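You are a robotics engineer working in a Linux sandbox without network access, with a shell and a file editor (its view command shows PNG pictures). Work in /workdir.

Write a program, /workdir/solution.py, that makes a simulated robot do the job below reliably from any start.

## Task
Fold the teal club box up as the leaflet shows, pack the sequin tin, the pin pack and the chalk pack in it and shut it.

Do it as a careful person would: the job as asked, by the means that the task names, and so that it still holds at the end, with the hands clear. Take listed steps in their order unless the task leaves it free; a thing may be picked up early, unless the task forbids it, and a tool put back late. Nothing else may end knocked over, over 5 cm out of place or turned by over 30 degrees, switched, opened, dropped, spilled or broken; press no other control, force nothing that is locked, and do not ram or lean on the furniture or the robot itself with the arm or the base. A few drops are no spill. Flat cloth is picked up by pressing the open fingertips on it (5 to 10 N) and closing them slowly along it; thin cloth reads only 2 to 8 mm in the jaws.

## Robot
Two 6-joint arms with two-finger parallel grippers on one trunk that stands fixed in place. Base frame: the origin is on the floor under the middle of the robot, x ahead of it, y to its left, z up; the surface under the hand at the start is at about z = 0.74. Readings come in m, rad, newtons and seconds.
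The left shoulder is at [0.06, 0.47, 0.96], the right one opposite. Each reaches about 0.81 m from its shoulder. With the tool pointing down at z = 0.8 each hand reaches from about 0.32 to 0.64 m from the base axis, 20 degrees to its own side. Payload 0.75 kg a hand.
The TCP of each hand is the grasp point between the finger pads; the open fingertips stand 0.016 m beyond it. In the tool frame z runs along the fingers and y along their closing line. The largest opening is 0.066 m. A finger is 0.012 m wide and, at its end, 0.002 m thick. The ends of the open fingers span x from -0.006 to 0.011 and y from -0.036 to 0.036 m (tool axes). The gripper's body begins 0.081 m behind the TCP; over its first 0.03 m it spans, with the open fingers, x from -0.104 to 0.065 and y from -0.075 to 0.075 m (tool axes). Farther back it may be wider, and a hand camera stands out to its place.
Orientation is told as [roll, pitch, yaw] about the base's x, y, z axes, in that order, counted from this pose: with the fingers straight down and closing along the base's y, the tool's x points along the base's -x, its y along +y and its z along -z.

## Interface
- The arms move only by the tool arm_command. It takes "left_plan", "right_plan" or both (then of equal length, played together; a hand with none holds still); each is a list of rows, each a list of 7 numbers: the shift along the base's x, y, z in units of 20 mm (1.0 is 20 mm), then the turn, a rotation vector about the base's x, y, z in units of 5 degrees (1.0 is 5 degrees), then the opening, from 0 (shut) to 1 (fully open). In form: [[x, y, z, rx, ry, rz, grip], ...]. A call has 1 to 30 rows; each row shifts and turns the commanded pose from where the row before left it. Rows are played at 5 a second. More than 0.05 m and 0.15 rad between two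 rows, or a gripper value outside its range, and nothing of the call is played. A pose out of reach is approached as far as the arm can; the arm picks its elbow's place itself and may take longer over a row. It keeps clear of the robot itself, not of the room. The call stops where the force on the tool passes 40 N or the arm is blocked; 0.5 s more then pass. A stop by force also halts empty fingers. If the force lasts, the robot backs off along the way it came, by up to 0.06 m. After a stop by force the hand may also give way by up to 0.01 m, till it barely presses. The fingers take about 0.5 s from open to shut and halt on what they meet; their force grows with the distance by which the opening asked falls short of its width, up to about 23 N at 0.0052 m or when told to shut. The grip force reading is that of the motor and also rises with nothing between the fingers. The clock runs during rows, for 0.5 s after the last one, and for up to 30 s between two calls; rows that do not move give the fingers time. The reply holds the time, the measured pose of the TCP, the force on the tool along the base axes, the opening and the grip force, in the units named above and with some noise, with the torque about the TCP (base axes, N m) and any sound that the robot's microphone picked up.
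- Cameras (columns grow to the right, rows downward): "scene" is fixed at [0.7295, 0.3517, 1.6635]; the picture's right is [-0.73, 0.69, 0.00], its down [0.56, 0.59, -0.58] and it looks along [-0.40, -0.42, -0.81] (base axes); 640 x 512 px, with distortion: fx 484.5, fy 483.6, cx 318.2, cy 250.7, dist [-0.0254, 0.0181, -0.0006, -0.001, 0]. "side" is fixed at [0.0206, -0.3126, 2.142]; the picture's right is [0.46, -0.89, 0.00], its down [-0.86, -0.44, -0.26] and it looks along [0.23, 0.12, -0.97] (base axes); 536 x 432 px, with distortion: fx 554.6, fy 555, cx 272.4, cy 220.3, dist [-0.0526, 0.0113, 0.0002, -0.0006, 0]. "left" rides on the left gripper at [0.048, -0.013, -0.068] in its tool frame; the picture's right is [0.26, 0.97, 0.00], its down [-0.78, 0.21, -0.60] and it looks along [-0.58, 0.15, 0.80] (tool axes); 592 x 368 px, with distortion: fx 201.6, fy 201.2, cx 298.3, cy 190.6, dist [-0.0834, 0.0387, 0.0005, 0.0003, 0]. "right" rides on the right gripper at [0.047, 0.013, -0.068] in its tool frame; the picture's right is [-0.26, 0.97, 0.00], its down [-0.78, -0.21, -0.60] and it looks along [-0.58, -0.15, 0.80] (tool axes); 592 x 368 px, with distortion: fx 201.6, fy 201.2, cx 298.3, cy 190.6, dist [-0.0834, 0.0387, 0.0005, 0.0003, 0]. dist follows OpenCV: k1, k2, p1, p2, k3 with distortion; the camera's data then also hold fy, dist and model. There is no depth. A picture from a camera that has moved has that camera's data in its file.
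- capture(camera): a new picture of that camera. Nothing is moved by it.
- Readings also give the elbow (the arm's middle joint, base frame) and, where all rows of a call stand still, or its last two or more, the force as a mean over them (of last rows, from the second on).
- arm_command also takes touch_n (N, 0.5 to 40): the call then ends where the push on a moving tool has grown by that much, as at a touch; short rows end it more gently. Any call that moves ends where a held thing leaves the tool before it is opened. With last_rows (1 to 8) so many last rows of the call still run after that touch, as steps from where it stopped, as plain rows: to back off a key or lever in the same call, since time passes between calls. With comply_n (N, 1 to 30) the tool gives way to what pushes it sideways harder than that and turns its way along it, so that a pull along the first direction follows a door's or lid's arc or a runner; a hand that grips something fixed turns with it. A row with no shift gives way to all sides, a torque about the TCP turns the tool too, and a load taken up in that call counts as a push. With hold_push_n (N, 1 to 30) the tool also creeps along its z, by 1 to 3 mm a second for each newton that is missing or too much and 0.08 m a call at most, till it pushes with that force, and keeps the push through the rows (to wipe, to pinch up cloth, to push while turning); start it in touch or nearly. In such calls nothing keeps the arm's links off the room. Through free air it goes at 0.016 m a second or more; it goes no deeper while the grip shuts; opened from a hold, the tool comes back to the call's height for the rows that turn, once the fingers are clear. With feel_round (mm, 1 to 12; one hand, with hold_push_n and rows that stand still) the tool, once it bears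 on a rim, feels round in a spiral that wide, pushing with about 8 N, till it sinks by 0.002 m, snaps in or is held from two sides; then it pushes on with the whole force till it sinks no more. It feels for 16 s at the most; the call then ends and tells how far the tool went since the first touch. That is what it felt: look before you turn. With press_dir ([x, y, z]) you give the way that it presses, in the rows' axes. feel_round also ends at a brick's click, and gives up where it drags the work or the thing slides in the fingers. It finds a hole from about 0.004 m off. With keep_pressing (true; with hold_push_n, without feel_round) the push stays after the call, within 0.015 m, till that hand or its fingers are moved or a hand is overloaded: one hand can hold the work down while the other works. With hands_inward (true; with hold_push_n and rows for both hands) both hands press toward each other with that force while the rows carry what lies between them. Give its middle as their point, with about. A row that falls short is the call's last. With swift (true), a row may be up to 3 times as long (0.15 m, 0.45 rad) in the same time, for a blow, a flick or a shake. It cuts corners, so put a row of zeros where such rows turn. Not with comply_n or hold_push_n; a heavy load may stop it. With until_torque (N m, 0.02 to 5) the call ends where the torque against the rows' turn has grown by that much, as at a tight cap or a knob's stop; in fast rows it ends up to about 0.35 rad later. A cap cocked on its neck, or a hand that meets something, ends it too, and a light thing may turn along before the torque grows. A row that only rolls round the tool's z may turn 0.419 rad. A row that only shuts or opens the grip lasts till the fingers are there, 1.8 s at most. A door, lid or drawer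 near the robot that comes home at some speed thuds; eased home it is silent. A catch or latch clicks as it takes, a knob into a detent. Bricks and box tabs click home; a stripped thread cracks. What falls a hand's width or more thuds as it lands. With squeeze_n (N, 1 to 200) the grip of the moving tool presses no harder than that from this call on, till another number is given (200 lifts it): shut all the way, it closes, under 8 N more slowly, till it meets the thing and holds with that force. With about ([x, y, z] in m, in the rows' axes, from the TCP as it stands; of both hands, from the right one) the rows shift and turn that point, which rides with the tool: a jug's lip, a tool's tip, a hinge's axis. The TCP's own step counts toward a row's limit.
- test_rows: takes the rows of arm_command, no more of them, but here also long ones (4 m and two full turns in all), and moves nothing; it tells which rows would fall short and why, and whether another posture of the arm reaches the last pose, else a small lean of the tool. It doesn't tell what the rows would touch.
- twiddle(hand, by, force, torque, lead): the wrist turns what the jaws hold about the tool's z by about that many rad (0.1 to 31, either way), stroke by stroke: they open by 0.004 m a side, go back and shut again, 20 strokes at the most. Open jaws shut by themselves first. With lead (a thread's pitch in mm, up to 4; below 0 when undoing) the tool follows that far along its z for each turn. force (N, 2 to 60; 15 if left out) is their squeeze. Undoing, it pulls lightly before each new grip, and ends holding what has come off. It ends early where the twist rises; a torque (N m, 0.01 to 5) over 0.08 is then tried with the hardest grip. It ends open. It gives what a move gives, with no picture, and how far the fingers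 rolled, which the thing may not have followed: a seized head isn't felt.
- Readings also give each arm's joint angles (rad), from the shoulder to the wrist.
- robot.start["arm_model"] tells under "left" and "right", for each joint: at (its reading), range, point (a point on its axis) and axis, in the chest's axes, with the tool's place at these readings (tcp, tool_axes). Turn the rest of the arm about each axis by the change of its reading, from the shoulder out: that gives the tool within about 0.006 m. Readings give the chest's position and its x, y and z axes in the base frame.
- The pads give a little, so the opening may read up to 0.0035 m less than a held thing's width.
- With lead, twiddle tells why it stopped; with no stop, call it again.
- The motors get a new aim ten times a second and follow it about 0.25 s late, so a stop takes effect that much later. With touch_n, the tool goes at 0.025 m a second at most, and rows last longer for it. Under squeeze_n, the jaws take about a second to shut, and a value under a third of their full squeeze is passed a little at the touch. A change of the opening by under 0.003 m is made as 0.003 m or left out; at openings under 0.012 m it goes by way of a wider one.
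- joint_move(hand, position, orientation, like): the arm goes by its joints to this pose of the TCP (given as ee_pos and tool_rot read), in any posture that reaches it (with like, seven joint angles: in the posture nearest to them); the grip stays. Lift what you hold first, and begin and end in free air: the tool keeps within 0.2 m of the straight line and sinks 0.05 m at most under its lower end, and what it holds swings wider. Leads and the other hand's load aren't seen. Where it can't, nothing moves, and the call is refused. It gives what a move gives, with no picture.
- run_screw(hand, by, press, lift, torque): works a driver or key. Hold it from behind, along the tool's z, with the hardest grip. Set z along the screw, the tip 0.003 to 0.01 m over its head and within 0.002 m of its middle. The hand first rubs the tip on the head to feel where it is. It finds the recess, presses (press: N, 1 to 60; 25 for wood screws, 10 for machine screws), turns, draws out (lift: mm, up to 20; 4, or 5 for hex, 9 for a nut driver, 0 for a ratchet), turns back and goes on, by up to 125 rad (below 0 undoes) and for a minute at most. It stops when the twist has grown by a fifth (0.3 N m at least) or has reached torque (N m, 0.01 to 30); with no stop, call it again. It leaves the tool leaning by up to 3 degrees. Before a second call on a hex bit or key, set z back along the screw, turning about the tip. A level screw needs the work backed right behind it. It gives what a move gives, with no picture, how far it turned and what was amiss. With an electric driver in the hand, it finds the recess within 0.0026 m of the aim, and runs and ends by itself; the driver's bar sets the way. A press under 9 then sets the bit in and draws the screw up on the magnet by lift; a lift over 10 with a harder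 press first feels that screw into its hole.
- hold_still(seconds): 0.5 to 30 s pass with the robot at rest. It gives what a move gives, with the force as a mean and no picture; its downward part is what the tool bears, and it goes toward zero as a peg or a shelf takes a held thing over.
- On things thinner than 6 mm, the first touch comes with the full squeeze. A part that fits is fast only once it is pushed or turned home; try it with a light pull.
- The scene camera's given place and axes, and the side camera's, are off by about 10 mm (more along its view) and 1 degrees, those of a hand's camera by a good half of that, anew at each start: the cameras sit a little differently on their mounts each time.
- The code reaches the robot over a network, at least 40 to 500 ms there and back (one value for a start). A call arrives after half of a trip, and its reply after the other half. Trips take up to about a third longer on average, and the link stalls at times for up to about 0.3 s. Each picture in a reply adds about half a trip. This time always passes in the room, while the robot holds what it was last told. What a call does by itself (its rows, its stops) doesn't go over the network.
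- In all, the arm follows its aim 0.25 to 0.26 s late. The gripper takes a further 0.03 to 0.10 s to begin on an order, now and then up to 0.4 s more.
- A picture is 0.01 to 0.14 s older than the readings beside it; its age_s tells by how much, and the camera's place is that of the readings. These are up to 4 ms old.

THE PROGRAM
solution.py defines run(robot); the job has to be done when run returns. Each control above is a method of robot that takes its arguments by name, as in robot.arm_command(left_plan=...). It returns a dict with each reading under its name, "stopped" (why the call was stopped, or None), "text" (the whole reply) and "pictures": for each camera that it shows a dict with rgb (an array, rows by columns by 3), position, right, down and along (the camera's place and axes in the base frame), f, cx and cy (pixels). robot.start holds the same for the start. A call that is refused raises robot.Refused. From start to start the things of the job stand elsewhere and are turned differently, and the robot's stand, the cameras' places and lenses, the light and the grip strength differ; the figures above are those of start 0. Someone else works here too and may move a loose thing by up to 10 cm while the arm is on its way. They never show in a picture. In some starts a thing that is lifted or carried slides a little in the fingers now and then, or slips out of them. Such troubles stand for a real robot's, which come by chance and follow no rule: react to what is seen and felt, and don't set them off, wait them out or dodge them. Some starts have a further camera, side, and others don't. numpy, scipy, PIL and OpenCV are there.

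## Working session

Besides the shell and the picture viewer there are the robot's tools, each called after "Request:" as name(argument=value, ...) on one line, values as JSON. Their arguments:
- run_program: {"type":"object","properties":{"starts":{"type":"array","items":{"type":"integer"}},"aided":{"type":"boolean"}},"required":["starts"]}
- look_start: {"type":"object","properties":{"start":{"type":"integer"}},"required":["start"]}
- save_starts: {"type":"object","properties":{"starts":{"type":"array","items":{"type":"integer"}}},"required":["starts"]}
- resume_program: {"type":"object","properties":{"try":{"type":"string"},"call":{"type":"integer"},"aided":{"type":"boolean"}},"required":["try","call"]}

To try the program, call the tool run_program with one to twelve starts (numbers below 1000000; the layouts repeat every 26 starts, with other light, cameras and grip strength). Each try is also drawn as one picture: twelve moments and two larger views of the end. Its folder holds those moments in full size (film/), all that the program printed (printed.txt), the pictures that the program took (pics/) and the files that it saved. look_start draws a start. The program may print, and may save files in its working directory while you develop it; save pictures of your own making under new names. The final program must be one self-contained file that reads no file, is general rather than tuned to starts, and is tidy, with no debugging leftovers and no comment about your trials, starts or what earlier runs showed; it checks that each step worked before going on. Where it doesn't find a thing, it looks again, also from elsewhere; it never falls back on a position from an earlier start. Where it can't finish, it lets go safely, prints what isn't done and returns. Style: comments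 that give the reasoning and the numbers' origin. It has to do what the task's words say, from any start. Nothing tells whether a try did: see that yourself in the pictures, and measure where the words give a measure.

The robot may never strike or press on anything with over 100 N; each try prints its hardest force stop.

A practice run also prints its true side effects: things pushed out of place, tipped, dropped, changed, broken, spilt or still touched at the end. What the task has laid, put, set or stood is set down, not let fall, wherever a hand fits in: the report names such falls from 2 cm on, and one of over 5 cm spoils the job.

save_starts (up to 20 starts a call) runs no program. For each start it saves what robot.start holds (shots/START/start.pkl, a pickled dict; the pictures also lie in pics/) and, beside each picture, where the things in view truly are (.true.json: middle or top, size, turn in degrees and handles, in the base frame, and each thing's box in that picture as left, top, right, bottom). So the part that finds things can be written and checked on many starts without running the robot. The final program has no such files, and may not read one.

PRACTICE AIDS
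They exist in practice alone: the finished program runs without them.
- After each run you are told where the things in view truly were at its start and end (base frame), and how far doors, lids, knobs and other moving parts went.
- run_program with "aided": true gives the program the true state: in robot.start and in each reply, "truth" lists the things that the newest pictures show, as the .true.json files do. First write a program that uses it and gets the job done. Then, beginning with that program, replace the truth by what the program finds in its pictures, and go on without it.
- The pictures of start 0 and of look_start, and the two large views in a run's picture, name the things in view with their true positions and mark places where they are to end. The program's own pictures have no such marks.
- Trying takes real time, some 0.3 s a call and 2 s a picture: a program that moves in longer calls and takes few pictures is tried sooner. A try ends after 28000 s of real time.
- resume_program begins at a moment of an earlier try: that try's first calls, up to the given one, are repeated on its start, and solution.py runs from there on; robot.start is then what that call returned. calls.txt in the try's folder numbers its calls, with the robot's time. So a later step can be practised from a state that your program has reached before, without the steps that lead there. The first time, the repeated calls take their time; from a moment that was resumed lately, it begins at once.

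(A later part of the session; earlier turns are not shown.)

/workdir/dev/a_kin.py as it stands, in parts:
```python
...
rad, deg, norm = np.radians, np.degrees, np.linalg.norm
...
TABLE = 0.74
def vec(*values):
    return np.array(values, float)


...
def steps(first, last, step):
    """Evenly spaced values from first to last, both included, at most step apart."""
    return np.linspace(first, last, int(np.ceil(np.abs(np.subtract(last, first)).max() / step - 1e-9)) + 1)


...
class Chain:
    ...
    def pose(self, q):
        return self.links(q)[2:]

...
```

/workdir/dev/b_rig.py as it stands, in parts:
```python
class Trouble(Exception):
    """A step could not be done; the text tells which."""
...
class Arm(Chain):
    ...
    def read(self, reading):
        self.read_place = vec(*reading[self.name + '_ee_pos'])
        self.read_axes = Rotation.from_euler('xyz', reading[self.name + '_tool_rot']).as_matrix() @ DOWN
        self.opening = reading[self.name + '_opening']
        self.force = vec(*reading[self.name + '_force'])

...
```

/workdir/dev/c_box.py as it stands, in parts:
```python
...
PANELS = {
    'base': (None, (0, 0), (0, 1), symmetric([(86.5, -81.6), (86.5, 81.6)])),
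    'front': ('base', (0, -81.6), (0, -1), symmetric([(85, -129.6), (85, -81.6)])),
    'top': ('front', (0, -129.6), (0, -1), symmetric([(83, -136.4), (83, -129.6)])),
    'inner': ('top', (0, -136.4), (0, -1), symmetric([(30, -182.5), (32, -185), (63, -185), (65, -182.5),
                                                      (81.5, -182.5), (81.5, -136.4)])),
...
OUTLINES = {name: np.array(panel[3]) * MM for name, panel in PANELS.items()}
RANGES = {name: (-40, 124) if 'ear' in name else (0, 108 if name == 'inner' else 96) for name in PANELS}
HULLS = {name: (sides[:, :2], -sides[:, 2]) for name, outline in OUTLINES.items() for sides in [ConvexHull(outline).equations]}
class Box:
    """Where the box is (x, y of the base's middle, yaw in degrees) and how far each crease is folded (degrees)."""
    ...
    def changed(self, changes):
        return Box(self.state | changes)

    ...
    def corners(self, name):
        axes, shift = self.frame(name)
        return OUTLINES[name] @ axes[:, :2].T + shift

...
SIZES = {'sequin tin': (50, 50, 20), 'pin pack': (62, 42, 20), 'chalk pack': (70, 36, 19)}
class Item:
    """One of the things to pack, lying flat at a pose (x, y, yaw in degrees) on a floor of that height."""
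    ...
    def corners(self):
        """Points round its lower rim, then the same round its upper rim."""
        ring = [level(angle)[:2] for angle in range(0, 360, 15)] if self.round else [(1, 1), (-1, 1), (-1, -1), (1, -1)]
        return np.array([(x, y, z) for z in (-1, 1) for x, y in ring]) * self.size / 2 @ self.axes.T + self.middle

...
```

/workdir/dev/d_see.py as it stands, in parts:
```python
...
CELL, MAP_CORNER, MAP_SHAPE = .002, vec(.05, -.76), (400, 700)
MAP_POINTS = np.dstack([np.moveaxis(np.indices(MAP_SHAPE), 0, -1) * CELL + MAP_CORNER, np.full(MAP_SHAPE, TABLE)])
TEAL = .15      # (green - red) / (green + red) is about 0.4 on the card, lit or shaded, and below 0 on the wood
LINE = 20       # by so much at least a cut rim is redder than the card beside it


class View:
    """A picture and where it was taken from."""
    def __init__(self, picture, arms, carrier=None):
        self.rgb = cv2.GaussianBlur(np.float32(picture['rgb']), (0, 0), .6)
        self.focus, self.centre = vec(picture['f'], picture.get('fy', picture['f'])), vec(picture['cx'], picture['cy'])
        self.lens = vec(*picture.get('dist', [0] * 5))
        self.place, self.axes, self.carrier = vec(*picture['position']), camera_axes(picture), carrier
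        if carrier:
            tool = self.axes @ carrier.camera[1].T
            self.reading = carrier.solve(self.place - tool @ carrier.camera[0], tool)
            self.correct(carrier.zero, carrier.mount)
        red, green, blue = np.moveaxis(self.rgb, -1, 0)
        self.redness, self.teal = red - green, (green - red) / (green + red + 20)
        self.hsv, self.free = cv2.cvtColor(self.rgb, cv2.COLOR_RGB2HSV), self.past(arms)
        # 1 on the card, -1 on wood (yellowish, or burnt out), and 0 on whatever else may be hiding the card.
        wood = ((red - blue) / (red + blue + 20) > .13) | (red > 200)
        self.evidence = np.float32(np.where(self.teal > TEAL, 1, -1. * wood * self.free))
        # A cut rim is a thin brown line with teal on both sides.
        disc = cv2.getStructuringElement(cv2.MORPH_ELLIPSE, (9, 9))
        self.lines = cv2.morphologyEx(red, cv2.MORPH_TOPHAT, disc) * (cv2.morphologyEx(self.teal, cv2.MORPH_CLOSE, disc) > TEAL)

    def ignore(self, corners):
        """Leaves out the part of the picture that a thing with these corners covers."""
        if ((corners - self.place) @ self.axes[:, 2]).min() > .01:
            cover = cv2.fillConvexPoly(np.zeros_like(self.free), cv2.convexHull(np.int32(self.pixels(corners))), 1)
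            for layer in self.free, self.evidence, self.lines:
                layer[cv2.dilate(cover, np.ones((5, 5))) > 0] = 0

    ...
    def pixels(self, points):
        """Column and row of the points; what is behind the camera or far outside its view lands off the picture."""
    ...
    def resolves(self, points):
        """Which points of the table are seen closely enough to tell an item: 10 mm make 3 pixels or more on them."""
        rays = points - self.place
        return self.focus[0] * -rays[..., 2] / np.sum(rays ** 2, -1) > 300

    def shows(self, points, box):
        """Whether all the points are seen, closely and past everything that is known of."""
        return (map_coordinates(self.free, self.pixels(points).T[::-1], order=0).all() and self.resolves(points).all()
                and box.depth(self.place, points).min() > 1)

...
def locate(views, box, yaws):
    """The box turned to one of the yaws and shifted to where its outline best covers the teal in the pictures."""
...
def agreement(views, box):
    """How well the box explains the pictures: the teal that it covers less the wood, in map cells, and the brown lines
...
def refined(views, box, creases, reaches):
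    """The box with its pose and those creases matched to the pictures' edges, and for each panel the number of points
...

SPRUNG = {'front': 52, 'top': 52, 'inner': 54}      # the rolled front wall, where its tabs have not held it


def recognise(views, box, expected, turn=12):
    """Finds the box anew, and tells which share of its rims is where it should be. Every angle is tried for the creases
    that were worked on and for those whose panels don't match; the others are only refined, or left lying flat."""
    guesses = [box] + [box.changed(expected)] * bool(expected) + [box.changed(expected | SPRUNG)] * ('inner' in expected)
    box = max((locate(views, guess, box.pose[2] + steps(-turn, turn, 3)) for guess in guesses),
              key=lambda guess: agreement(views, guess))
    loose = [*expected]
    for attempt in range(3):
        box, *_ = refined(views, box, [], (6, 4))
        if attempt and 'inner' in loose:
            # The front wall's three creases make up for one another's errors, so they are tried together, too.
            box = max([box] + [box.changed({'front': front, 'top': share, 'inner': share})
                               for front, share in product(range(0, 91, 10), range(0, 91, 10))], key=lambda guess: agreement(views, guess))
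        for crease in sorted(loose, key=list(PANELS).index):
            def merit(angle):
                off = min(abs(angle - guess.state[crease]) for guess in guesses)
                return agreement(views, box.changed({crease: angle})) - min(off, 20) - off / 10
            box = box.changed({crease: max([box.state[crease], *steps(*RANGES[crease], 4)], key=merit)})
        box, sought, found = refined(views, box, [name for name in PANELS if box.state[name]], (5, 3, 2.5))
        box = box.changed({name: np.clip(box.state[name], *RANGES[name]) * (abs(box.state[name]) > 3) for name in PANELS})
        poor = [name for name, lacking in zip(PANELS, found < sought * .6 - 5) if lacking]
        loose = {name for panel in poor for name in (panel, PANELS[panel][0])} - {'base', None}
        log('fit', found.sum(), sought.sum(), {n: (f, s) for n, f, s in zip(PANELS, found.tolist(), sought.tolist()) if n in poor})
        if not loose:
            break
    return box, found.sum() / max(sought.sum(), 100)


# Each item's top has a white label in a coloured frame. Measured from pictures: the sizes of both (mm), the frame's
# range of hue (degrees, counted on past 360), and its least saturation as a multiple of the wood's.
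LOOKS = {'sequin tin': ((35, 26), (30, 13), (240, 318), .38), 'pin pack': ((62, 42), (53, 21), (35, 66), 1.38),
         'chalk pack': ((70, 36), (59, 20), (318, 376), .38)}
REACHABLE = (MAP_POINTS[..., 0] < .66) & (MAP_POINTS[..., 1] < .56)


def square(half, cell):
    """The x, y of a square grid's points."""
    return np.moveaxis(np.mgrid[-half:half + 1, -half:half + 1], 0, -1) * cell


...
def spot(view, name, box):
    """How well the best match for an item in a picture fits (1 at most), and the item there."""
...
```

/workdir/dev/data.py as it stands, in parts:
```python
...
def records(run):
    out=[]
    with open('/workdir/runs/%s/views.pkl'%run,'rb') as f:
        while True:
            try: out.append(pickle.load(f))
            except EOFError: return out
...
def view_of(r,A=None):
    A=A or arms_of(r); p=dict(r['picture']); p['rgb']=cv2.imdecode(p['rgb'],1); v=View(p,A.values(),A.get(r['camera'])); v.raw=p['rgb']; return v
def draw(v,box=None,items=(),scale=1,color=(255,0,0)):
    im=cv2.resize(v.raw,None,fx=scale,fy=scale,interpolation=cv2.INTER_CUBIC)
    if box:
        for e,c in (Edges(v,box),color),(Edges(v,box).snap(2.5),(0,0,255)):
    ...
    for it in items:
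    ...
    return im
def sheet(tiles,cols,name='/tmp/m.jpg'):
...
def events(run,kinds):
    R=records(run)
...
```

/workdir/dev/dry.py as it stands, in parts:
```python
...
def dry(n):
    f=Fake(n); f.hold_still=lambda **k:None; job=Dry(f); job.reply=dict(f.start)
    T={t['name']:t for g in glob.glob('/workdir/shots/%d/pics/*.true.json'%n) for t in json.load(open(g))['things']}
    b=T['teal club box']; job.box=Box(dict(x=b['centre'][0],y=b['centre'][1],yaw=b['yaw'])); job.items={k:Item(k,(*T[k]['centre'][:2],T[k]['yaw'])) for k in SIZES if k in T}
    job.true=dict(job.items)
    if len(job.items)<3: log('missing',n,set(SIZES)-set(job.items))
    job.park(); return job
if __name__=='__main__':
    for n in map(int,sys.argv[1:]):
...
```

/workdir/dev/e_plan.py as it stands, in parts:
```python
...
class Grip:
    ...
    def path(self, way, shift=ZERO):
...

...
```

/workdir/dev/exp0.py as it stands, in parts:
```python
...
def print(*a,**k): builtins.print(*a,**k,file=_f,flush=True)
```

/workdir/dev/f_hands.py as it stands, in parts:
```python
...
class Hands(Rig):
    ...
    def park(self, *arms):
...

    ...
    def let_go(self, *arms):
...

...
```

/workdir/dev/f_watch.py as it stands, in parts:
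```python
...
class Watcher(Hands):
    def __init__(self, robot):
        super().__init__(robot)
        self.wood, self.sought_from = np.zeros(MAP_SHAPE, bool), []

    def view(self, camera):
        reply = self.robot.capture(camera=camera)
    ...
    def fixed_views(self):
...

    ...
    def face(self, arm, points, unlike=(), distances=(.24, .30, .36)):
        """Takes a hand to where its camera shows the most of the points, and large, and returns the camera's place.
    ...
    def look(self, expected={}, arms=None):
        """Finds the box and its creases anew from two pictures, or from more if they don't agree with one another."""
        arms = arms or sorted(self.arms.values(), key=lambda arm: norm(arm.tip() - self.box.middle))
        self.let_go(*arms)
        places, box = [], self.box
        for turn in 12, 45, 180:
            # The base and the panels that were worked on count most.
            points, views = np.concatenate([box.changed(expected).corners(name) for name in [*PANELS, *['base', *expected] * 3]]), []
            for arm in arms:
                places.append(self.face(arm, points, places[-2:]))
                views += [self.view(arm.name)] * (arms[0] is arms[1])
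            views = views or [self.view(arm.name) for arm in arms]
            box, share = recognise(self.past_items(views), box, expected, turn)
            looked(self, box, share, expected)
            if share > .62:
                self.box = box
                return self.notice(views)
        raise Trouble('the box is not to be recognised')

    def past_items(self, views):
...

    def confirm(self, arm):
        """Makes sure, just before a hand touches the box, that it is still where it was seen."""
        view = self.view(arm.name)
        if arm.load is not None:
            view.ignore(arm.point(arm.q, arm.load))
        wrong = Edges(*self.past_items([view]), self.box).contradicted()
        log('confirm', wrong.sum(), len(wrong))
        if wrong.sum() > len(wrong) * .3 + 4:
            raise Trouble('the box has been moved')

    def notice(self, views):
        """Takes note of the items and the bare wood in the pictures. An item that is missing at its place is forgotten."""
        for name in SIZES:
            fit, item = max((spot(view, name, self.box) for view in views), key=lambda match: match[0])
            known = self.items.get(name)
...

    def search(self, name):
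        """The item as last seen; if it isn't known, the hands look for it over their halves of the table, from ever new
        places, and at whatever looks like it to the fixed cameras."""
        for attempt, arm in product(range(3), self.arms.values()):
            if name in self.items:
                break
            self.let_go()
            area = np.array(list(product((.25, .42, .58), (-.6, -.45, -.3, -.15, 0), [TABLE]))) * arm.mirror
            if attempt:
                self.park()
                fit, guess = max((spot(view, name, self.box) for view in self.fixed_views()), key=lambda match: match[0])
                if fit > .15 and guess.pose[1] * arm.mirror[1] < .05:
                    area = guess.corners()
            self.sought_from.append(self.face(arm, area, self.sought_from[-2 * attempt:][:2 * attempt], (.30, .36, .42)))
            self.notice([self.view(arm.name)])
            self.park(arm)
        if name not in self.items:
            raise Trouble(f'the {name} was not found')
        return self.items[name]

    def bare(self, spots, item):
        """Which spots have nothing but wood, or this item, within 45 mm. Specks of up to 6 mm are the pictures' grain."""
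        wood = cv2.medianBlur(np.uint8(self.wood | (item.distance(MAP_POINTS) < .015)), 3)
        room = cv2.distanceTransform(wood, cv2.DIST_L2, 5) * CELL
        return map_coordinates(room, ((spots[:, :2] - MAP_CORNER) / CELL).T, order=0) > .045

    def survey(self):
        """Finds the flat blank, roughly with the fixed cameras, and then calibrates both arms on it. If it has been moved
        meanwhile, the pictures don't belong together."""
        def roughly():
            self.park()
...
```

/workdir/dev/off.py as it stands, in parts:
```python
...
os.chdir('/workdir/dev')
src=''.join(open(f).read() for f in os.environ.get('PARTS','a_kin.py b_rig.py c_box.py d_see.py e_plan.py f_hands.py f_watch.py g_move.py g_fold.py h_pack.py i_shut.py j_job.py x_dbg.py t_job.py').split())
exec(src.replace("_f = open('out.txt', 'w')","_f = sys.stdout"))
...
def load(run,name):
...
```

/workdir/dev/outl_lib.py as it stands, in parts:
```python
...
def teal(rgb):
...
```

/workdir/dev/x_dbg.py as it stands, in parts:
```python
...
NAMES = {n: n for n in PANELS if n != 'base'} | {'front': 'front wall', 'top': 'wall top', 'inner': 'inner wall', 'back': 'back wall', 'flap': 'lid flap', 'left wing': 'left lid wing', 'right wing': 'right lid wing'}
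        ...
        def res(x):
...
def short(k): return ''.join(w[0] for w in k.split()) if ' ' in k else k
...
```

```bash
cd /workdir/runs; grep "^DWELL\|^REST\|SETB\|^box" 079_start122/out.txt | cut -c1-130
```

```text
box c93 198s q98 410 -63 -17.2 (3 2 -0.0) 
box c105 219s q98 408 -58 -13.9 (3 2 -0.1) 
DWELL 4 265s r tip 61.6 -52.1 21.9 | miss 1.4 1.2 3.4 | F 5 -0 12 | 146.8 -27.9 -27.9
REST 272s r tip 101.9 -55.0 32.6 | miss -0.0 -1.4 -2.4 | F -2 -2 0 | 85.1 -11.1 -11.2
DWELL 4 282s r tip 57.7 -49.1 22.0 | miss -2.5 4.3 3.5 | F 5 3 9 | 149.9 -41.0 -40.9
REST 289s r tip 101.6 -54.2 32.5 | miss -0.3 -0.6 -2.5 | F -2 -2 1 | 88.6 -18.4 -18.4
DWELL 4 299s r tip 54.8 -49.6 17.5 | miss -5.4 3.7 -1.1 | F 6 2 8 | 157.8 -68.7 -68.7
REST 306s r tip 101.3 -55.1 31.5 | miss -0.6 -1.5 -3.5 | F -2 -3 0 | 93.2 -35.3 -35.3
DWELL 25 337s r tip 54.0 -49.4 16.9 | miss -6.2 3.9 -1.7 | F 5 1 9 | 159.0 -73.0 -73.0
REST 344s r tip 101.9 -55.3 31.5 | miss -0.0 -1.6 -3.5 | F -1 -2 0 | 95.2 -41.5 -41.6
DWELL 25 375s r tip 54.0 -49.4 16.9 | miss -6.1 3.8 -1.6 | F 4 1 10 | 159.3 -73.8 -73.7
REST 382s r tip 102.0 -55.3 32.2 | miss 0.2 -1.7 -2.8 | F -2 -2 0 | 95.3 -42.0 -42.1
box c149 397s q80 409 -58 -13.5 (4 2 0.1) rs 96 rfe 111/-42 rbe -40
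DWELL 4 443s l tip -55.0 55.6 20.0 | miss -0.4 -0.6 3.3 | F -7 2 11 | 147.8 -32.3 -32.2 | box 407.0 -58.6 -13.6 0.0
REST 450s l tip -95.7 54.4 36.3 | miss 0.5 -1.5 3.2 | F 2 -2 -2 | 85.9 -14.1 -14.1
DWELL 4 460s l tip -51.6 60.9 17.3 | miss 3.2 5.0 0.6 | F -5 2 8 | 154.4 -57.7 -57.7
REST 467s l tip -94.9 54.8 35.3 | miss 1.6 -0.9 2.2 | F 2 -2 0 | 91.2 -28.7 -28.7
DWELL 4 477s l tip -50.0 62.8 15.0 | miss 4.8 6.9 -1.7 | F -5 1 8 | 158.4 -70.6 -70.6
REST 484s l tip -94.9 54.9 35.3 | miss 1.6 -0.8 2.2 | F 3 -3 -1 | 94.2 -38.3 -38.3
DWELL 25 515s l tip -50.3 62.5 14.5 | miss 4.9 6.8 -2.2 | F -5 2 8 | 159.1 -74.2 -74.2
REST 522s l tip -96.3 54.4 35.1 | miss 0.6 -1.1 1.9 | F 3 -3 -1 | 95.2 -42.3 -42.4
DWELL 25 553s l tip -51.6 63.4 14.3 | miss 4.4 7.6 -2.4 | F -5 2 9 | 159.1 -73.4 -73.3
REST 560s l tip -96.2 54.7 34.2 | miss 1.5 -0.7 1.0 | F 2 -3 -1 | 95.2 -42.3 -42.3
box c192 577s q76 411 -57 -13.8 (3 2 0.2) rfe 99/-42 ls 95 lfe -40 lbe 0/-42
```

```bash
cd /workdir/dev; cat > v15.py <<'E'
exec(open('/workdir/dev/data.py').read())
tiles=[]
for run,k in ('078_start140',lambda r:r['true']['right side']>80),('078_start137',lambda r:r['true']['right side']>80 and r['found']['right front ear']>60):
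    for r,vs in events(run,['look']):
        if k(r):
            V=[view_of(x) for x in vs]; B=Box(r['found']); T=Box(r['found']|{n:v for n,v in r['true'].items() if n in PANELS})
            print(run,{n:round(v) for n,v in r['found'].items() if v},r['expected'],{n:round(v) for n,v in r['before'].items() if v},agreement(V,B),agreement(V,T))
            tiles+=[draw(v,B) for v in V]; break
sheet(tiles,2)
E
python3 v15.py
```

```text
078_start140 {'right front ear': -23, 'right back ear': 38, 'x': 0, 'y': 0, 'yaw': -8} {'right side': 88, 'right front ear': -15, 'right back ear': -15} {'right side': 89, 'x': 0, 'y': 0, 'yaw': -8} 48086.712890625 48181.04786765575
078_start137 {'right side': 84, 'right front ear': 124, 'right back ear': 74, 'left side': 89, 'left front ear': -40, 'left back ear': -39, 'x': 0, 'y': 0, 'yaw': 1} {'right back ear': 93, 'right side': 75} {'right side': 95, 'right front ear': -40, 'right back ear': 93, 'left side': 90, 'left front ear': -40, 'left back ear': -39, 'x': 0, 'y': 0, 'yaw': 1} 44710.12391662598 44543.40924453735
```

View /tmp/m.jpg

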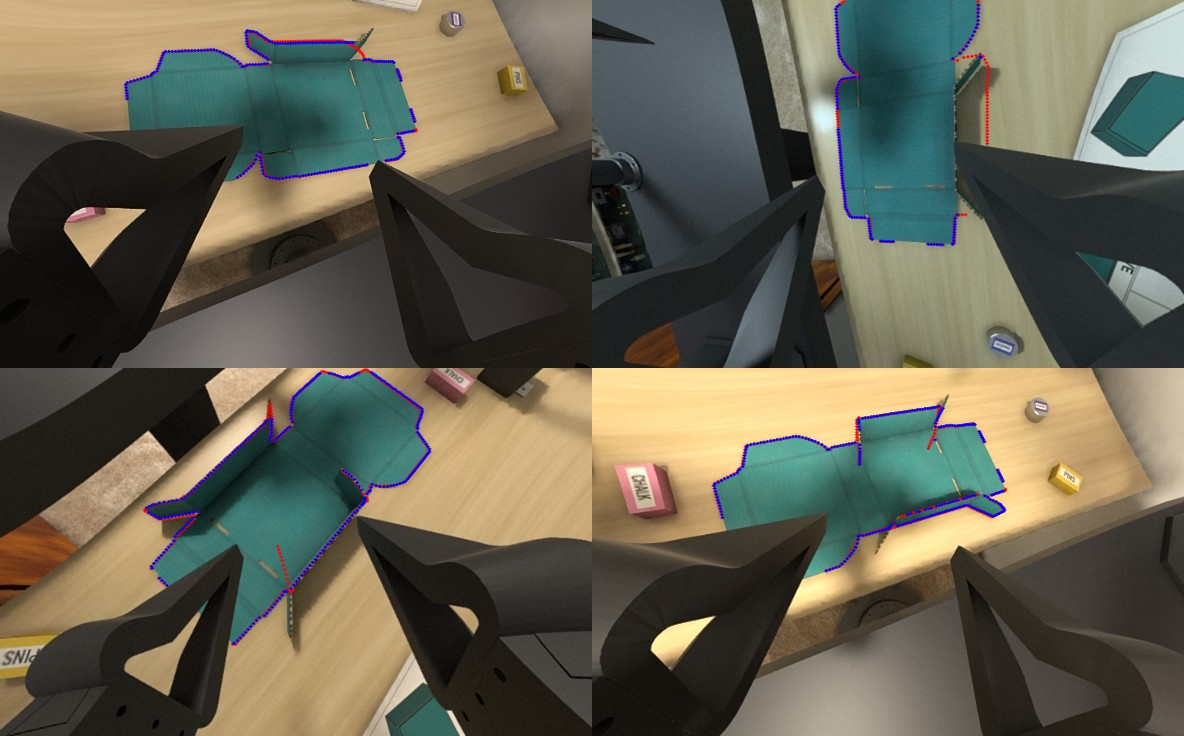

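```bash
cd /workdir/dev; nproc; cat > reg.py <<'E'
exec(open('/workdir/dev/data.py').read())
import glob,multiprocessing as mp
cv2.setNumThreads(1)
def log(*a,**k): pass
def one(run):
    out=[]
    for r,vs in events(run,['look']):
        if any(x['kind']!='view' for x in vs): continue
        V=[view_of(x) for x in vs]
        for v in V:
            for n,(p,f) in vs[-1]['items'].items(): v.ignore(Item(n,p,f).corners())
        seen={t['name'].replace('teal club box ','') for x in vs for t in x['truth'] or []}
        tr={n:r['true'][n] for n in NAMES if NAMES[n] in seen}
        before=dict(r['before']); e=dict(r['expected'])
        if os.environ.get('CLEAN'):
            before|={n:v for n,v in tr.items() if n not in e and abs(before[n]-v)>25}
        B,s=recognise(V,Box(before),e)
        out.append((run,vs[0]['n'],s,{n:(round(B.state[n]),round(v),round(r['found'][n]),round(before[n]),e.get(n)) for n,v in tr.items()}))
    return out
if __name__=='__main__':
    runs=[os.path.basename(d) for g in sys.argv[2:] for d in sorted(glob.glob('/workdir/runs/%s*'%g))]
    with mp.Pool(int(os.environ.get('J',4))) as p: R=sum(p.map(one,runs,1),[])
    pickle.dump(R,open('/tmp/reg_%s.pkl'%sys.argv[1],'wb'))
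    bad=[(run,n,k,v) for run,n,s,d in R for k,v in d.items() if abs(v[0]-v[1])>(20 if k in('top','inner') else 14)]
    print(len(R),'looks',len(bad),'bad; low share',sum(s<.62 for _,_,s,_ in R))
    last=None
    for run,n,k,v in bad:
        if (run,k)!=last: print(run[:3],run[-3:],n,short(k),v,end='; ')
        last=(run,k)
E
export OMP_NUM_THREADS=1 OPENBLAS_NUM_THREADS=1; time CLEAN=1 J=$(nproc) python3 reg.py a 076 078
```

```text
2
Still running in the background as job /tmp/bash_jobs.1000/e42787582169 (pid 14871).
```

```bash
J=/tmp/bash_jobs.1000/e42787582169; cat $J/rc 2>/dev/null; cat $J/stdout; cat $J/stderr | tail -5; pgrep -fa reg.py | head
```

```text
0
2
689 looks 129 bad; low share 5
076 122 430 inner (35, 71, 35, 90, 98); 076 122 493 lfe (57, 84, 57, 85, 90); 076 126 300 top (47, 80, 47, 90, 82); 076 129 123 rfe (103, -19, 103, 0, -15); 076 129 298 ls (73, 88, 73, 75, None); 076 130 182 lfe (87, -13, 87, -12, None); 076 130 321 top (44, 80, 44, 90, 82); 076 130 593 lbe (73, 90, 73, 76, None); 076 132 173 lbe (109, -35, 109, 0, -15); 076 134 297 top (53, 80, 53, 90, 82); 076 134 458 flap (40, 57, 40, 40, None); 076 144 141 rfe (103, -31, 103, -31, None); 078 122 128 rfe (123, -43, 123, 0, -15); 078 122 151 lbe (31, -41, -40, 0, -15); 078 129 126 rfe (104, -42, 104, 0, -15); 078 129 178 lbe (115, -41, 115, 0, -15); 078 129 209 rfe (97, -41, 97, -41, None); 078 129 209 lbe (16, -41, 16, -41, None); 078 135 128 rfe (109, -42, 109, 0, -15); 078 137 188 rfe (124, -42, 124, -40, None); 078 137 336 top (52, 81, 52, 90, 82); 078 137 350 rfe (-40, -64, 89, -64, None); 078 137 556 top (0, 81, 0, 78, None); 078 137 556 back (24, 65, 24, 36, 89); 078 137 556 lid (85, 24, 85, 0, 93); 078 137 556 flap (20, 57, 20, 55, 86); 078 137 556 lw (3, 82, 3, 87, None); 078 137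 562 back (61, 45, 29, 36, 89); 078 137 562 lid (0, 18, 89, 0, 93); 078 137 568 flap (84, 58, 27, 55, 86); 078 137 568 rfe (80, -63, 0, -63, None); 078 137 568 lfe (74, 90, 31, 83, None); 078 138 118 rfe (111, -41, 111, 0, -15); 078 138 169 lbe (120, -41, 120, 0, -15); 078 138 214 rfe (122, -42, 122, -40, None); 078 139 103 rfe (108, -41, 108, 0, -15); 078 139 472 flap (39, 55, 39, 49, 86); 078 140 126 rs (0, 94, 0, 89, 88); 078 140 126 rfe (-23, -42, -23, 0, -15); 078 140 126 rbe (38, -42, 38, 0, -15); 078 140 144 rs (0, 94, 0, 0, 88); 078 140 144 rfe (-24, -41, -24, -23, -15); 078 140 144 rbe (38, -41, 38, 38, -15); 078 140 173 rs (0, 94, 0, 0, 88); 078 140 173 rbe (38, -41, 38, 37, -15); 078 140 191 rs (0, 94, 0, 0, 88); 078 140 191 rbe (39, -41, 39, 38, -15); 078 140 209 rs (0, 94, 0, 0, 88); 078 140 209 rbe (38, -41, 38, 39, -15); 078 140 227 rs (0, 94, 0, 0, 88); 078 140 227 rbe (38, -41, 38, 38, -15); 078 140 256 rs (0, 94, 0, 0, 88); 078 140 256 rbe (38, -41, 38, 37, -15); 078 141 113 rfe (108, -43, 108, 0, -15); 078 141 295 lfe (6, 88, 6, 89, 90); 078 141 325 rfe (-40, -63, -40, -40, 90); 078 142 139 rfe (106, -40, 106, 0, -15); 078 142 164 lbe (111, -39, 111, 0, -15); 078 143 150 rfe (121, -43, 121, 0, -15); 078 143 173 lbe (113, -40, 116, 0, -15); 078 143 205 rfe (92, -43, 92, -43, None); 078 143 541 back (24, 65, 24, 36, 89); 078 143 541 lid (83, 24, 83, 0, 93); 078 143 541 flap (12, 60, 12, 62, 86); 078 143 541 lw (6, 83, 6, 87, None); 078 143 553 lid (0, 18, 28, 0, 93); 078 143 553 flap (41, 61, 83, 62, 86); 078 143 553 rbe (0, 96, 84, 95, None); 078 143 553 lw (47, 83, 18, 87, None); 078 145 127 rfe (102, -42, 102, 0, -15); 078 145 249 lfe (94, 78, 79, 83, 80); 078 145 293 rfe (103, -42, 103, -40, None); 078 145 514 back (30, 64, 30, 36, 89); 078 145 514 lid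 (73, 24, 73, 0, 93); 078 145 514 flap (19, 58, 19, 59, 86); 078 145 514 lw (0, 84, 0, 88, None); 078 145 520 back (5, 56, 10, 36, 89); 078 145 520 lid (89, 21, 88, 0, 93); 078 145 520 flap (40, 66, 0, 59, 86); 078 145 520 rw (0, 89, 95, 90, None); 078 145 526 back (61, 46, 7, 36, 89); 078 145 526 lid (0, 19, 84, 0, 93); 078 145 526 rfe (85, -63, 0, -63, None); 
real	16m46.998s
user	16m38.543s
sys	0m5.060s
```

```bash
cd /workdir/dev; cp d_see.py old/d_see_078.py; cp f_watch.py old/f_watch_078.py
python3 - <<'E'
s=open('d_see.py').read()
a=s.index("SPRUNG = {"); b=s.index("# Each item's top has")
s=s[:a]+'''SPRUNG = {'front': 52, 'top': 52, 'inner': 54}      # the rolled front wall, where its tabs have not held it
# Creases in a row make up for one another's errors, so they are also tried together.
TOGETHER = {'inner': [{'front': front, 'top': share, 'inner': share} for front, share in product(range(0, 91, 10), repeat=2)],
            'lid': [{'back': back, 'lid': lid} for back, lid in product(range(0, 91, 10), repeat=2)]}


def recognise(views, box, outcomes, turn=12):
    """Finds the box anew, and tells which share of its rims is where it should be. The outcomes are the crease angles that
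    the last work may have left. Every angle is tried for those creases and for any whose panel doesn't match; the others
    are only refined, or left lying flat."""
    def merit(changes):
        # A panel that is seen edge-on hides well in front of other card, so an unlikely angle needs strong evidence.
        offs = vec(*(min(abs(angle - guess.state[crease]) for guess in guesses) for crease, angle in changes.items()))
        return agreement(views, box.changed(changes)) - np.sum(np.minimum(offs, 20) + 3 * np.maximum(offs - 25, 0))

    guesses = [box] + [box.changed(outcome) for outcome in outcomes if outcome]
    box = max((locate(views, guess, box.pose[2] + steps(-turn, turn, 3)) for guess in guesses),
              key=lambda guess: agreement(views, guess))
    loose = set().union(*outcomes)
    for attempt in range(3):
        box, *_ = refined(views, box, [], (6, 4))
        for crease, trials in TOGETHER.items():
            if crease in loose and (attempt or crease == 'lid'):
                box = box.changed(max([{name: box.state[name] for name in trials[0]}, *trials], key=merit))
        for crease in sorted(loose, key=list(PANELS).index):
            box = box.changed(max([{crease: angle} for angle in (box.state[crease], *steps(*RANGES[crease], 4))], key=merit))
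        box, sought, found = refined(views, box, [name for name in PANELS if box.state[name]], (5, 3, 2.5))
        box = box.changed({name: np.clip(box.state[name], *RANGES[name]) * (abs(box.state[name]) > 3) for name in PANELS})
        poor = [name for name, lacking in zip(PANELS, found < sought * .6 - 5) if lacking]
        loose = {name for panel in poor for name in (panel, PANELS[panel][0])} - {'base', None}
        log('fit', found.sum(), sought.sum(), {n: (f, s) for n, f, s in zip(PANELS, found.tolist(), sought.tolist()) if n in poor})
        if not loose:
            break
    return box, found.sum() / max(sought.sum(), 100)


def possible_outcomes(expected, earlier):
    """What a piece of work may have left: the expected angles, the earlier ones, or one of its known mishaps."""
    outcomes = [expected, {crease: earlier.state[crease] for crease in expected}]
    if 'inner' in expected:
        outcomes.append(expected | SPRUNG)
    if min(expected.values(), default=0) < 0:
        # The ears of a side wall that has gone a little too far are left bent well outward.
        outcomes.append({crease: -40 if angle < 0 else angle for crease, angle in expected.items()})
    return outcomes


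'''+s[b:]
open('d_see.py','w').write(s)
s=open('c_box.py').read().replace("(-40, 124) if 'ear'","(-64, 124) if 'ear'"); open('c_box.py','w').write(s)
s=open('f_watch.py').read()
s=s.replace("self.wood, self.sought_from = np.zeros(MAP_SHAPE, bool), []","""self.wood, self.sought_from = np.zeros(MAP_SHAPE, bool), []
        self.seen = None        # the box as it was last seen
        self.doubted = None     # the box as it was believed to be when a picture last seemed to contradict that""")
s=s.replace("recognise(self.past_items(views), box, expected, turn)","recognise(self.past_items(views), box, possible_outcomes(expected, self.seen), turn)")
s=s.replace("""                self.box = box
                return self.notice(views)""","""                self.box = self.seen = box
                return self.notice(views)""")
s=s.replace('''        """Makes sure, just before a hand touches the box, that it is still where it was seen."""
''','''        """Makes sure, just before a hand touches the box, that it is still where it was seen. If a good look has found it
        unmoved since the last alarm, then the next one is false as well: some panel's angle is a little off."""
''')
s=s.replace('''        if wrong.sum() > len(wrong) * .3 + 4:
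            raise Trouble('the box has been moved')
''','''        if wrong.sum() > len(wrong) * .3 + 4:
            if self.doubted and norm(self.doubted.middle - self.box.middle) < .008:
                self.doubted = None
            else:
                self.doubted = self.box
                raise Trouble('the box has been moved')
''')
open('f_watch.py','w').write(s)
s=open('reg.py').read()
s=s.replace("    out=[]\n","    out=[]; prev=None; BAD={(run,n) for run,n,s,d in pickle.load(open('/tmp/reg_a.pkl','rb')) if any(abs(v[0]-v[1])>(20 if k in('top','inner') else 14) for k,v in d.items())}\n")
s=s.replace("        V=[view_of(x) for x in vs]\n","        earlier,prev=prev,Box(r['found']|{n:v for n,v in r['true'].items() if n in PANELS and abs(v-r['found'][n])>25})\n        if (run,vs[0]['n']) not in BAD and (vs[0]['n']+int(run[-3:]))%int(os.environ.get('EVERY',1)): continue\n        V=[view_of(x) for x in vs]\n")
s=s.replace("recognise(V,Box(before),e)","recognise(V,Box(before),possible_outcomes(e,earlier))")
open('reg.py','w').write(s)
E
export OMP_NUM_THREADS=1 OPENBLAS_NUM_THREADS=1; time CLEAN=1 EVERY=8 J=2 timeout 570 python3 reg.py b 076 078
```

```text
168 looks 47 bad; low share 0
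076 122 542 lfe (56, 84, 56, 57, 90); 076 126 300 top (47, 80, 47, 90, 82); 076 129 298 ls (73, 88, 73, 75, None); 076 130 321 top (44, 80, 44, 90, 82); 076 130 593 lbe (73, 90, 73, 76, None); 076 134 297 top (53, 80, 53, 90, 82); 076 134 426 flap (41, 57, 40, 55, None); 078 129 209 lbe (-24, -41, 16, -41, None); 078 137 336 top (52, 81, 52, 90, 82); 078 137 556 flap (25, 57, 20, 55, 86); 078 138 292 rfe (5, -42, 98, -40, None); 078 139 472 flap (39, 55, 39, 49, 86); 078 140 144 rs (0, 94, 0, 0, 88); 078 140 144 rfe (-24, -41, -24, -23, -15); 078 140 144 rbe (38, -41, 38, 38, -15); 078 140 173 rs (0, 94, 0, 0, 88); 078 140 173 rbe (38, -41, 38, 37, -15); 078 140 191 rs (0, 94, 0, 0, 88); 078 140 191 rbe (39, -41, 39, 38, -15); 078 140 209 rs (0, 94, 0, 0, 88); 078 140 209 rbe (38, -41, 38, 39, -15); 078 140 227 rs (0, 94, 0, 0, 88); 078 140 227 rbe (38, -41, 38, 38, -15); 078 140 256 rs (0, 94, 0, 0, 88); 078 140 256 rbe (38, -41, 38, 37, -15); 078 141 113 rfe (29, -43, 108, 0, -15); 078 141 295 lfe (6, 88, 6, 89, 90); 078 141 357 rfe (-36, -63, 90, -63, None); 078 143 314 rfe (7, -43, 98, -40, None); 078 143 541 flap (81, 60, 12, 62, 86); 078 145 514 flap (26, 58, 19, 59, 86); 078 145 526 front (59, 89, 45, 91, None); 078 145 526 back (65, 46, 7, 36, 89); 078 145 526 lid (0, 19, 84, 0, 93); 078 145 526 rfe (-42, -63, 0, -63, None); 078 145 526 rbe (116, 96, 24, 94, None); 078 145 526 lfe (72, 90, 50, 87, None); 
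real	3m49.778s
user	6m48.670s
sys	0m2.708s
```

```bash
cd /workdir/dev; cat > v16.py <<'E'
exec(open('/workdir/dev/data.py').read())
tiles=[]
for r,vs in events('078_start140',['look']):
    if r['true']['right side']>80:
        v=view_of(vs[1]); tiles+=[v.raw,np.uint8(np.dstack([v.evidence*120+128]*3))]
        for y,x in (100,378),(120,370),(100,420),(250,400): print(v.rgb[y,x],v.teal[y,x],(v.rgb[y,x,0]-v.rgb[y,x,2])/(v.rgb[y,x,0]+v.rgb[y,x,2]+20))
        break
R=[r for r in records('078_start136') if r['kind']=='view']
print([(r['n'],r['camera']) for r in R[-14:]])
for r in R[-14:]:
    if r['camera']=='right':
        v=view_of(r); it=Item('sequin tin',(.244,-.599,-111)); f,i=spot(v,'sequin tin',Box(r['box'])); print(r['n'],v.place*1e3,v.pixels(it.middle),v.resolves(it.middle),f,i and i.pose*[1e3,1e3,1]); tiles.append(draw(v,None,[it]))
sheet(tiles[:6],2)
E
python3 v16.py
```

```text
[82.9 81.5 63.8] -0.0076147905 0.11490406
[72.4 70.9 56. ] -0.009140246 0.11051973
[161.6 158.8 127.2] -0.008207527 0.11124918
[157.1 156.1 126. ] -0.0029045246 0.10274435
[(53, 'left'), (56, 'right'), (58, 'scene'), (59, 'side'), (61, 'left'), (63, 'scene'), (64, 'side'), (66, 'right'), (68, 'scene'), (69, 'side'), (71, 'left'), (73, 'scene'), (74, 'side'), (76, 'right')]
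56 [ 408.  -437.  1139.2] [ -13.7 -338.3] True 0 None
66 [ 231.1 -398.1 1036.2] [-584.6 -795.9] True 0 None
76 [ 494.8 -453.3  984.3] [ 1630.8 -1164.4] True 0 None
```

View /tmp/m.jpg

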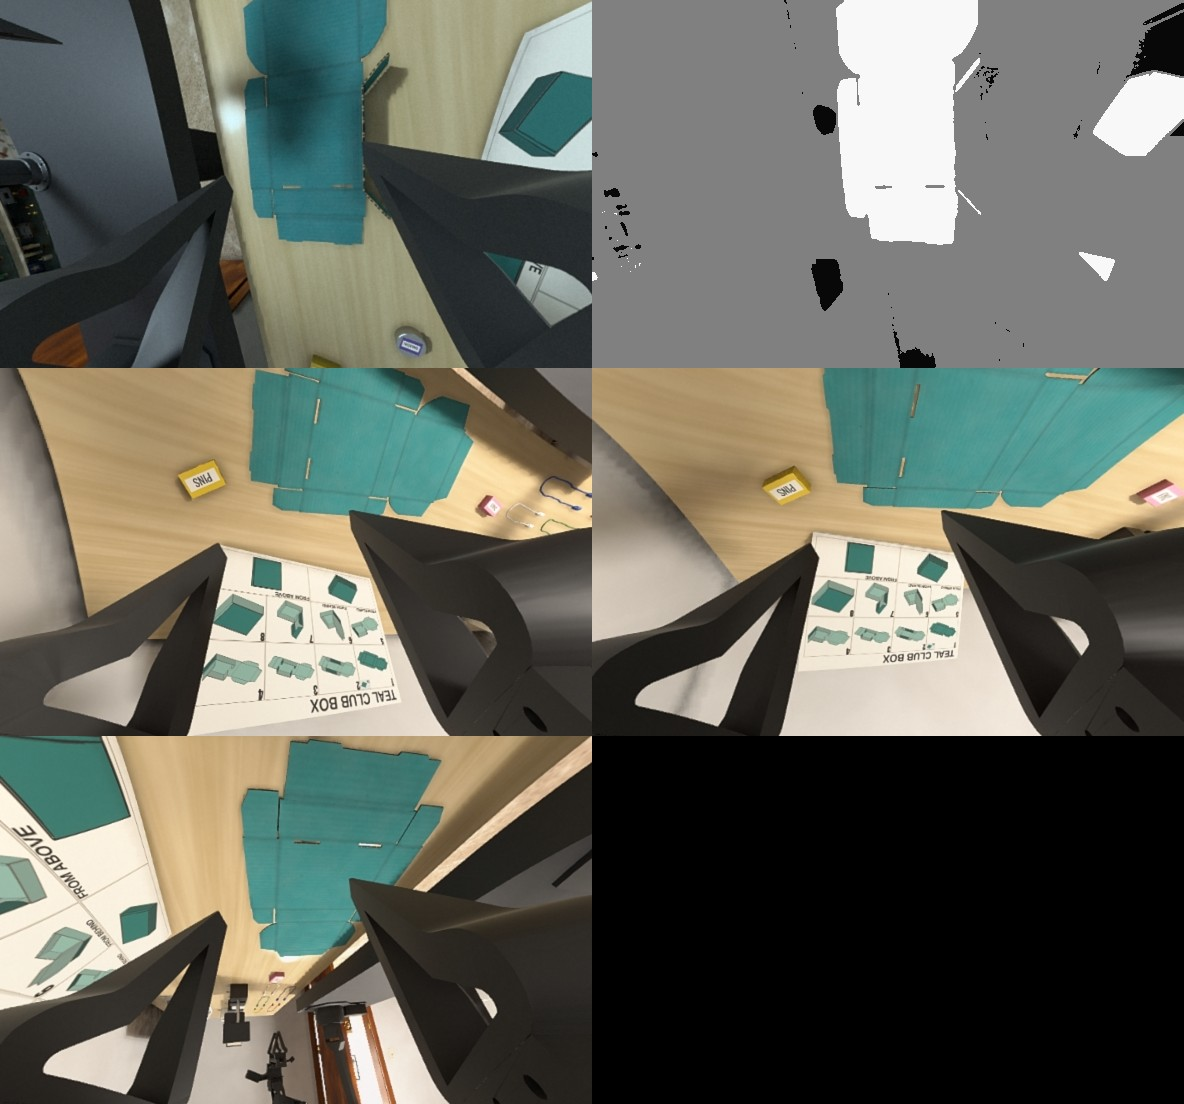

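```bash
cd /workdir/dev; cat > v17.py <<'E'
exec(open('/workdir/dev/data.py').read())
import glob
G=MAP_POINTS[100:270:4,80:560:4].reshape(-1,3); A=[]
for d in sorted(glob.glob('/workdir/runs/07[468]_*')):
    R=[r for r in records(os.path.basename(d)) if r['kind']=='view']; out={}
    for r in R[::5]+R[:2]:
        v=view_of(r); px=v.pixels(G).T[::-1]; c=np.array([map_coordinates(v.rgb[...,k],px,order=0) for k in range(3)]).T
        ok=(c[:,0]>c[:,2]*1.1)&(c.max(1)<245)&(c[:,1]>70)
        if ok.sum()>100: out.setdefault(r['camera'],[]).append([*np.median(c[ok]/c[ok,1:2],0)[::2],ok.sum()])
        else: out.setdefault('few',[]).append([0,0,ok.sum()])
    print(d[-12:],' '.join('%s %.2f %.2f ±%.2f (%d)'%(k[0],*np.median(o,0)[:2],np.std(o,0)[:2].max(),len(o)) for k,o in sorted(out.items()) if k in('left','right','few')))
    A+=[np.median(o,0) for k,o in out.items() if k in('left','right')]
print(np.median(A,0)*100,np.min(A,0)*100,np.max(A,0)*100)
E
timeout 570 python3 v17.py | tail -14
```

```text
076_start144 l 1.19 0.74 ±0.01 (11) r 1.12 0.76 ±0.03 (21)
078_start122 l 1.16 0.76 ±0.00 (17) r 1.18 0.75 ±0.01 (24)
078_start129 l 1.18 0.77 ±0.00 (15) r 1.20 0.76 ±0.00 (24)
078_start135 l 1.13 0.75 ±0.00 (14) r 1.06 0.78 ±0.00 (30)
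078_start136 l 1.15 0.75 ±0.00 (1) r 1.17 0.73 ±0.00 (4)
078_start137 l 1.20 0.69 ±0.01 (11) r 1.18 0.71 ±0.01 (24)
078_start138 l 1.22 0.69 ±0.01 (14) r 1.20 0.71 ±0.01 (20)
078_start139 l 1.19 0.70 ±0.00 (16) r 1.17 0.69 ±0.01 (18)
078_start140 l 1.18 0.73 ±0.00 (7) r 1.00 0.80 ±0.00 (10)
078_start141 l 1.20 0.70 ±0.01 (16) r 1.26 0.68 ±0.00 (19)
078_start142 f 0.00 0.00 ±0.00 (1) l 1.19 0.73 ±0.00 (10) r 1.19 0.73 ±0.01 (22)
078_start143 f 0.00 0.00 ±0.00 (1) l 1.22 0.68 ±0.01 (18) r 1.19 0.70 ±0.01 (16)
078_start145 l 1.16 0.74 ±0.00 (12) r 1.20 0.72 ±0.00 (21)
[   118.1     73.8 175275. ] [  100.4    67.4 67700. ] [   126.9     80.4 287400. ]
```

```bash
cd /workdir/dev; python3 - <<'E'
s=open('d_see.py').read()
s=s.replace('''LINE = 20       # by so much at least a cut rim is redder than the card beside it
''','''LINE = 20       # by so much at least a cut rim is redder than the card beside it
WOOD = vec(1.18, 1, .74)    # the table's red, green and blue to an average camera; the colour limits hold for that one
''')
s=s.replace('''        self.rgb = cv2.GaussianBlur(np.float32(picture['rgb']), (0, 0), .6)
''','')
s=s.replace('''        red, green, blue = np.moveaxis(self.rgb, -1, 0)
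        self.redness,''','''        self.rgb = self.balanced(cv2.GaussianBlur(np.float32(picture['rgb']), (0, 0), .6))
        red, green, blue = np.moveaxis(self.rgb, -1, 0)
        self.redness,''')
s=s.replace('''    def ignore(self, corners):''','''    def balanced(self, rgb):
        """The picture without the camera's colour cast, as measured on the table. Burnt-out parts stay as they are."""
        spots = self.pixels(MAP_POINTS[100:270:4, 80:560:4].reshape(-1, 3)).T[::-1]
        colours = np.array([map_coordinates(layer, spots, order=0) for layer in np.moveaxis(rgb, -1, 0)]).T
        wood = colours[(colours[:, 0] > colours[:, 2] * 1.1) & (colours[:, 1] > 70) & (colours.max(1) < 245)]
        if len(wood) < 200:
            return rgb
        gains = np.float32(WOOD / np.median(wood / wood[:, 1:2], axis=0))
        return np.where(rgb.max(-1, keepdims=True) < 250, np.minimum(rgb * gains, 255), rgb)

    def ignore(self, corners):''')
open('d_see.py','w').write(s)
s=open('f_watch.py').read()
a=s.index("    def search(self, name):"); b=s.index("    def bare(")
s=s[:a]+'''    def search(self, name):
        """The item as last seen. If it isn't known, each hand looks over its half of the table, then at whatever looks
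        like it to the fixed cameras, and then patch by patch at what it has not yet had in view."""
        half = np.array(list(product(steps(.22, .62, .08), steps(-.64, 0, .08), [TABLE + .02])))
        unseen = {arm: (half * arm.mirror)[half[:, 1] * arm.mirror[1] < .5] for arm in self.arms.values()}
        for attempt, arm in product(range(7), self.arms.values()):
            if name in self.items:
                break
            self.let_go()
            area = unseen[arm]
            if attempt in (1, 6):
                self.park()
                fit, guess = max((spot(view, name, self.box) for view in self.fixed_views()), key=lambda match: match[0])
                area = guess.corners() if fit > .15 and guess.pose[1] * arm.mirror[1] < .05 else []
            elif attempt and len(area):
                near = cdist(area, area) < .17
                patch = near[near.sum(1).argmax()]
                area, unseen[arm] = area[patch], area[~patch]
            if len(area):
                self.sought_from.append(self.face(arm, area, self.sought_from[-4:], (.24, .30, .36, .42)))
                view = self.view(arm.name)
                self.notice([view])
                self.park(arm)
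                unseen[arm] = unseen[arm][[not view.shows(point + square(1, .03).reshape(-1, 2) @ np.eye(2, 3), self.box)
                                           for point in unseen[arm]]]
        if name not in self.items:
            raise Trouble(f'the {name} was not found')
        return self.items[name]

'''+s[b:]
open('f_watch.py','w').write(s)
E
cat > v18.py <<'E'
exec(open('/workdir/dev/data.py').read())
import glob
def log(*a,**k): pass
bal=View.balanced
for run in '078_start140 078_start141 078_start135 076_start144 078_start122'.split():
    R=[r for r in records(run) if r['kind']=='view' and r['box'] and r['camera'] in('left','right')]; res={}
    for r in R[::6]:
        T={t['name']:t for t in r['truth'] or []}
        for mode in 0,1:
            View.balanced=bal if mode else (lambda s,rgb:rgb); v=view_of(r)
            for n in SIZES:
                f,i=spot(v,n,Box(r['box'])); t=T.get(n); hit=bool(t and i and norm(i.pose[:2]-t['centre'][:2])<.015)
                res.setdefault((n,mode,hit),[]).append(f)
    print(run[-3:],' | '.join('%s %s'%(n[:3],' -> '.join('hit %d med %.2f false max %.2f'%(sum(f>.38 for f in res.get((n,m,True),[])),np.median(res.get((n,m,True),[0])),max(res.get((n,m,False),[0]))) for m in (0,1))) for n in SIZES))
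E
export OMP_NUM_THREADS=1 OPENBLAS_NUM_THREADS=1; timeout 570 python3 v18.py
```

```text
140 seq hit 0 med 0.00 false max 0.00 -> hit 0 med 0.00 false max 0.00 | pin hit 0 med 0.00 false max 0.14 -> hit 0 med 0.00 false max 0.24 | cha hit 1 med 0.88 false max 0.19 -> hit 1 med 0.89 false max 0.20
141 seq hit 5 med 0.67 false max 0.00 -> hit 5 med 0.83 false max 0.00 | pin hit 5 med 0.84 false max 0.53 -> hit 5 med 0.72 false max 0.52 | cha hit 5 med 0.72 false max 0.37 -> hit 5 med 0.72 false max 0.36
135 seq hit 11 med 0.81 false max 0.20 -> hit 11 med 0.73 false max 0.22 | pin hit 9 med 0.74 false max 0.37 -> hit 9 med 0.71 false max 0.35 | cha hit 11 med 0.80 false max 0.31 -> hit 11 med 0.78 false max 0.31
144 seq hit 3 med 0.76 false max 0.00 -> hit 3 med 0.73 false max 0.03 | pin hit 2 med 0.78 false max 0.37 -> hit 2 med 0.74 false max 0.38 | cha hit 2 med 0.88 false max 0.47 -> hit 2 med 0.88 false max 0.48
122 seq hit 9 med 0.79 false max 0.00 -> hit 9 med 0.77 false max 0.00 | pin hit 11 med 0.77 false max 0.00 -> hit 11 med 0.77 false max 0.00 | cha hit 12 med 0.76 false max 0.41 -> hit 12 med 0.77 false max 0.41
```

```bash
cd /workdir/dev; export OMP_NUM_THREADS=1 OPENBLAS_NUM_THREADS=1; sed -i "s/for run in '078_start140 .*'.split()/for run in ['078_start140']/; s/R\[::6\]/R/" v18.py; timeout 200 python3 v18.py; time CLEAN=1 EVERY=8 J=2 timeout 400 python3 reg.py c 076 078
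```

```text
140 seq hit 1 med 0.29 false max 0.00 -> hit 1 med 0.35 false max 0.00 | pin hit 1 med 0.56 false max 0.20 -> hit 1 med 0.57 false max 0.26 | cha hit 3 med 0.88 false max 0.35 -> hit 3 med 0.88 false max 0.35
168 looks 30 bad; low share 0
076 122 430 inner (44, 71, 35, 90, 98); 076 122 493 lfe (69, 84, 57, 85, 90); 076 126 300 top (47, 80, 47, 90, 82); 076 129 298 ls (73, 88, 73, 75, None); 076 130 321 top (44, 80, 44, 90, 82); 076 130 593 lbe (73, 90, 73, 76, None); 076 134 458 flap (40, 57, 40, 40, None); 078 129 209 lbe (16, -41, 16, -41, None); 078 137 336 top (52, 81, 52, 90, 82); 078 137 556 flap (37, 57, 20, 55, 86); 078 138 292 rfe (5, -42, 98, -40, None); 078 139 472 flap (38, 55, 39, 49, 86); 078 141 278 rfe (7, -43, 101, -40, None); 078 141 295 lfe (6, 88, 6, 89, 90); 078 141 357 rfe (-40, -63, 90, -63, None); 078 145 514 flap (24, 58, 19, 59, 86); 078 145 526 front (59, 89, 45, 91, None); 078 145 526 back (65, 46, 7, 36, 89); 078 145 526 lid (0, 19, 84, 0, 93); 078 145 526 rfe (-43, -63, 0, -63, None); 078 145 526 rbe (115, 96, 24, 94, None); 078 145 526 lfe (72, 90, 50, 87, None); 
real	3m33.163s
user	6m31.966s
sys	0m1.980s
```

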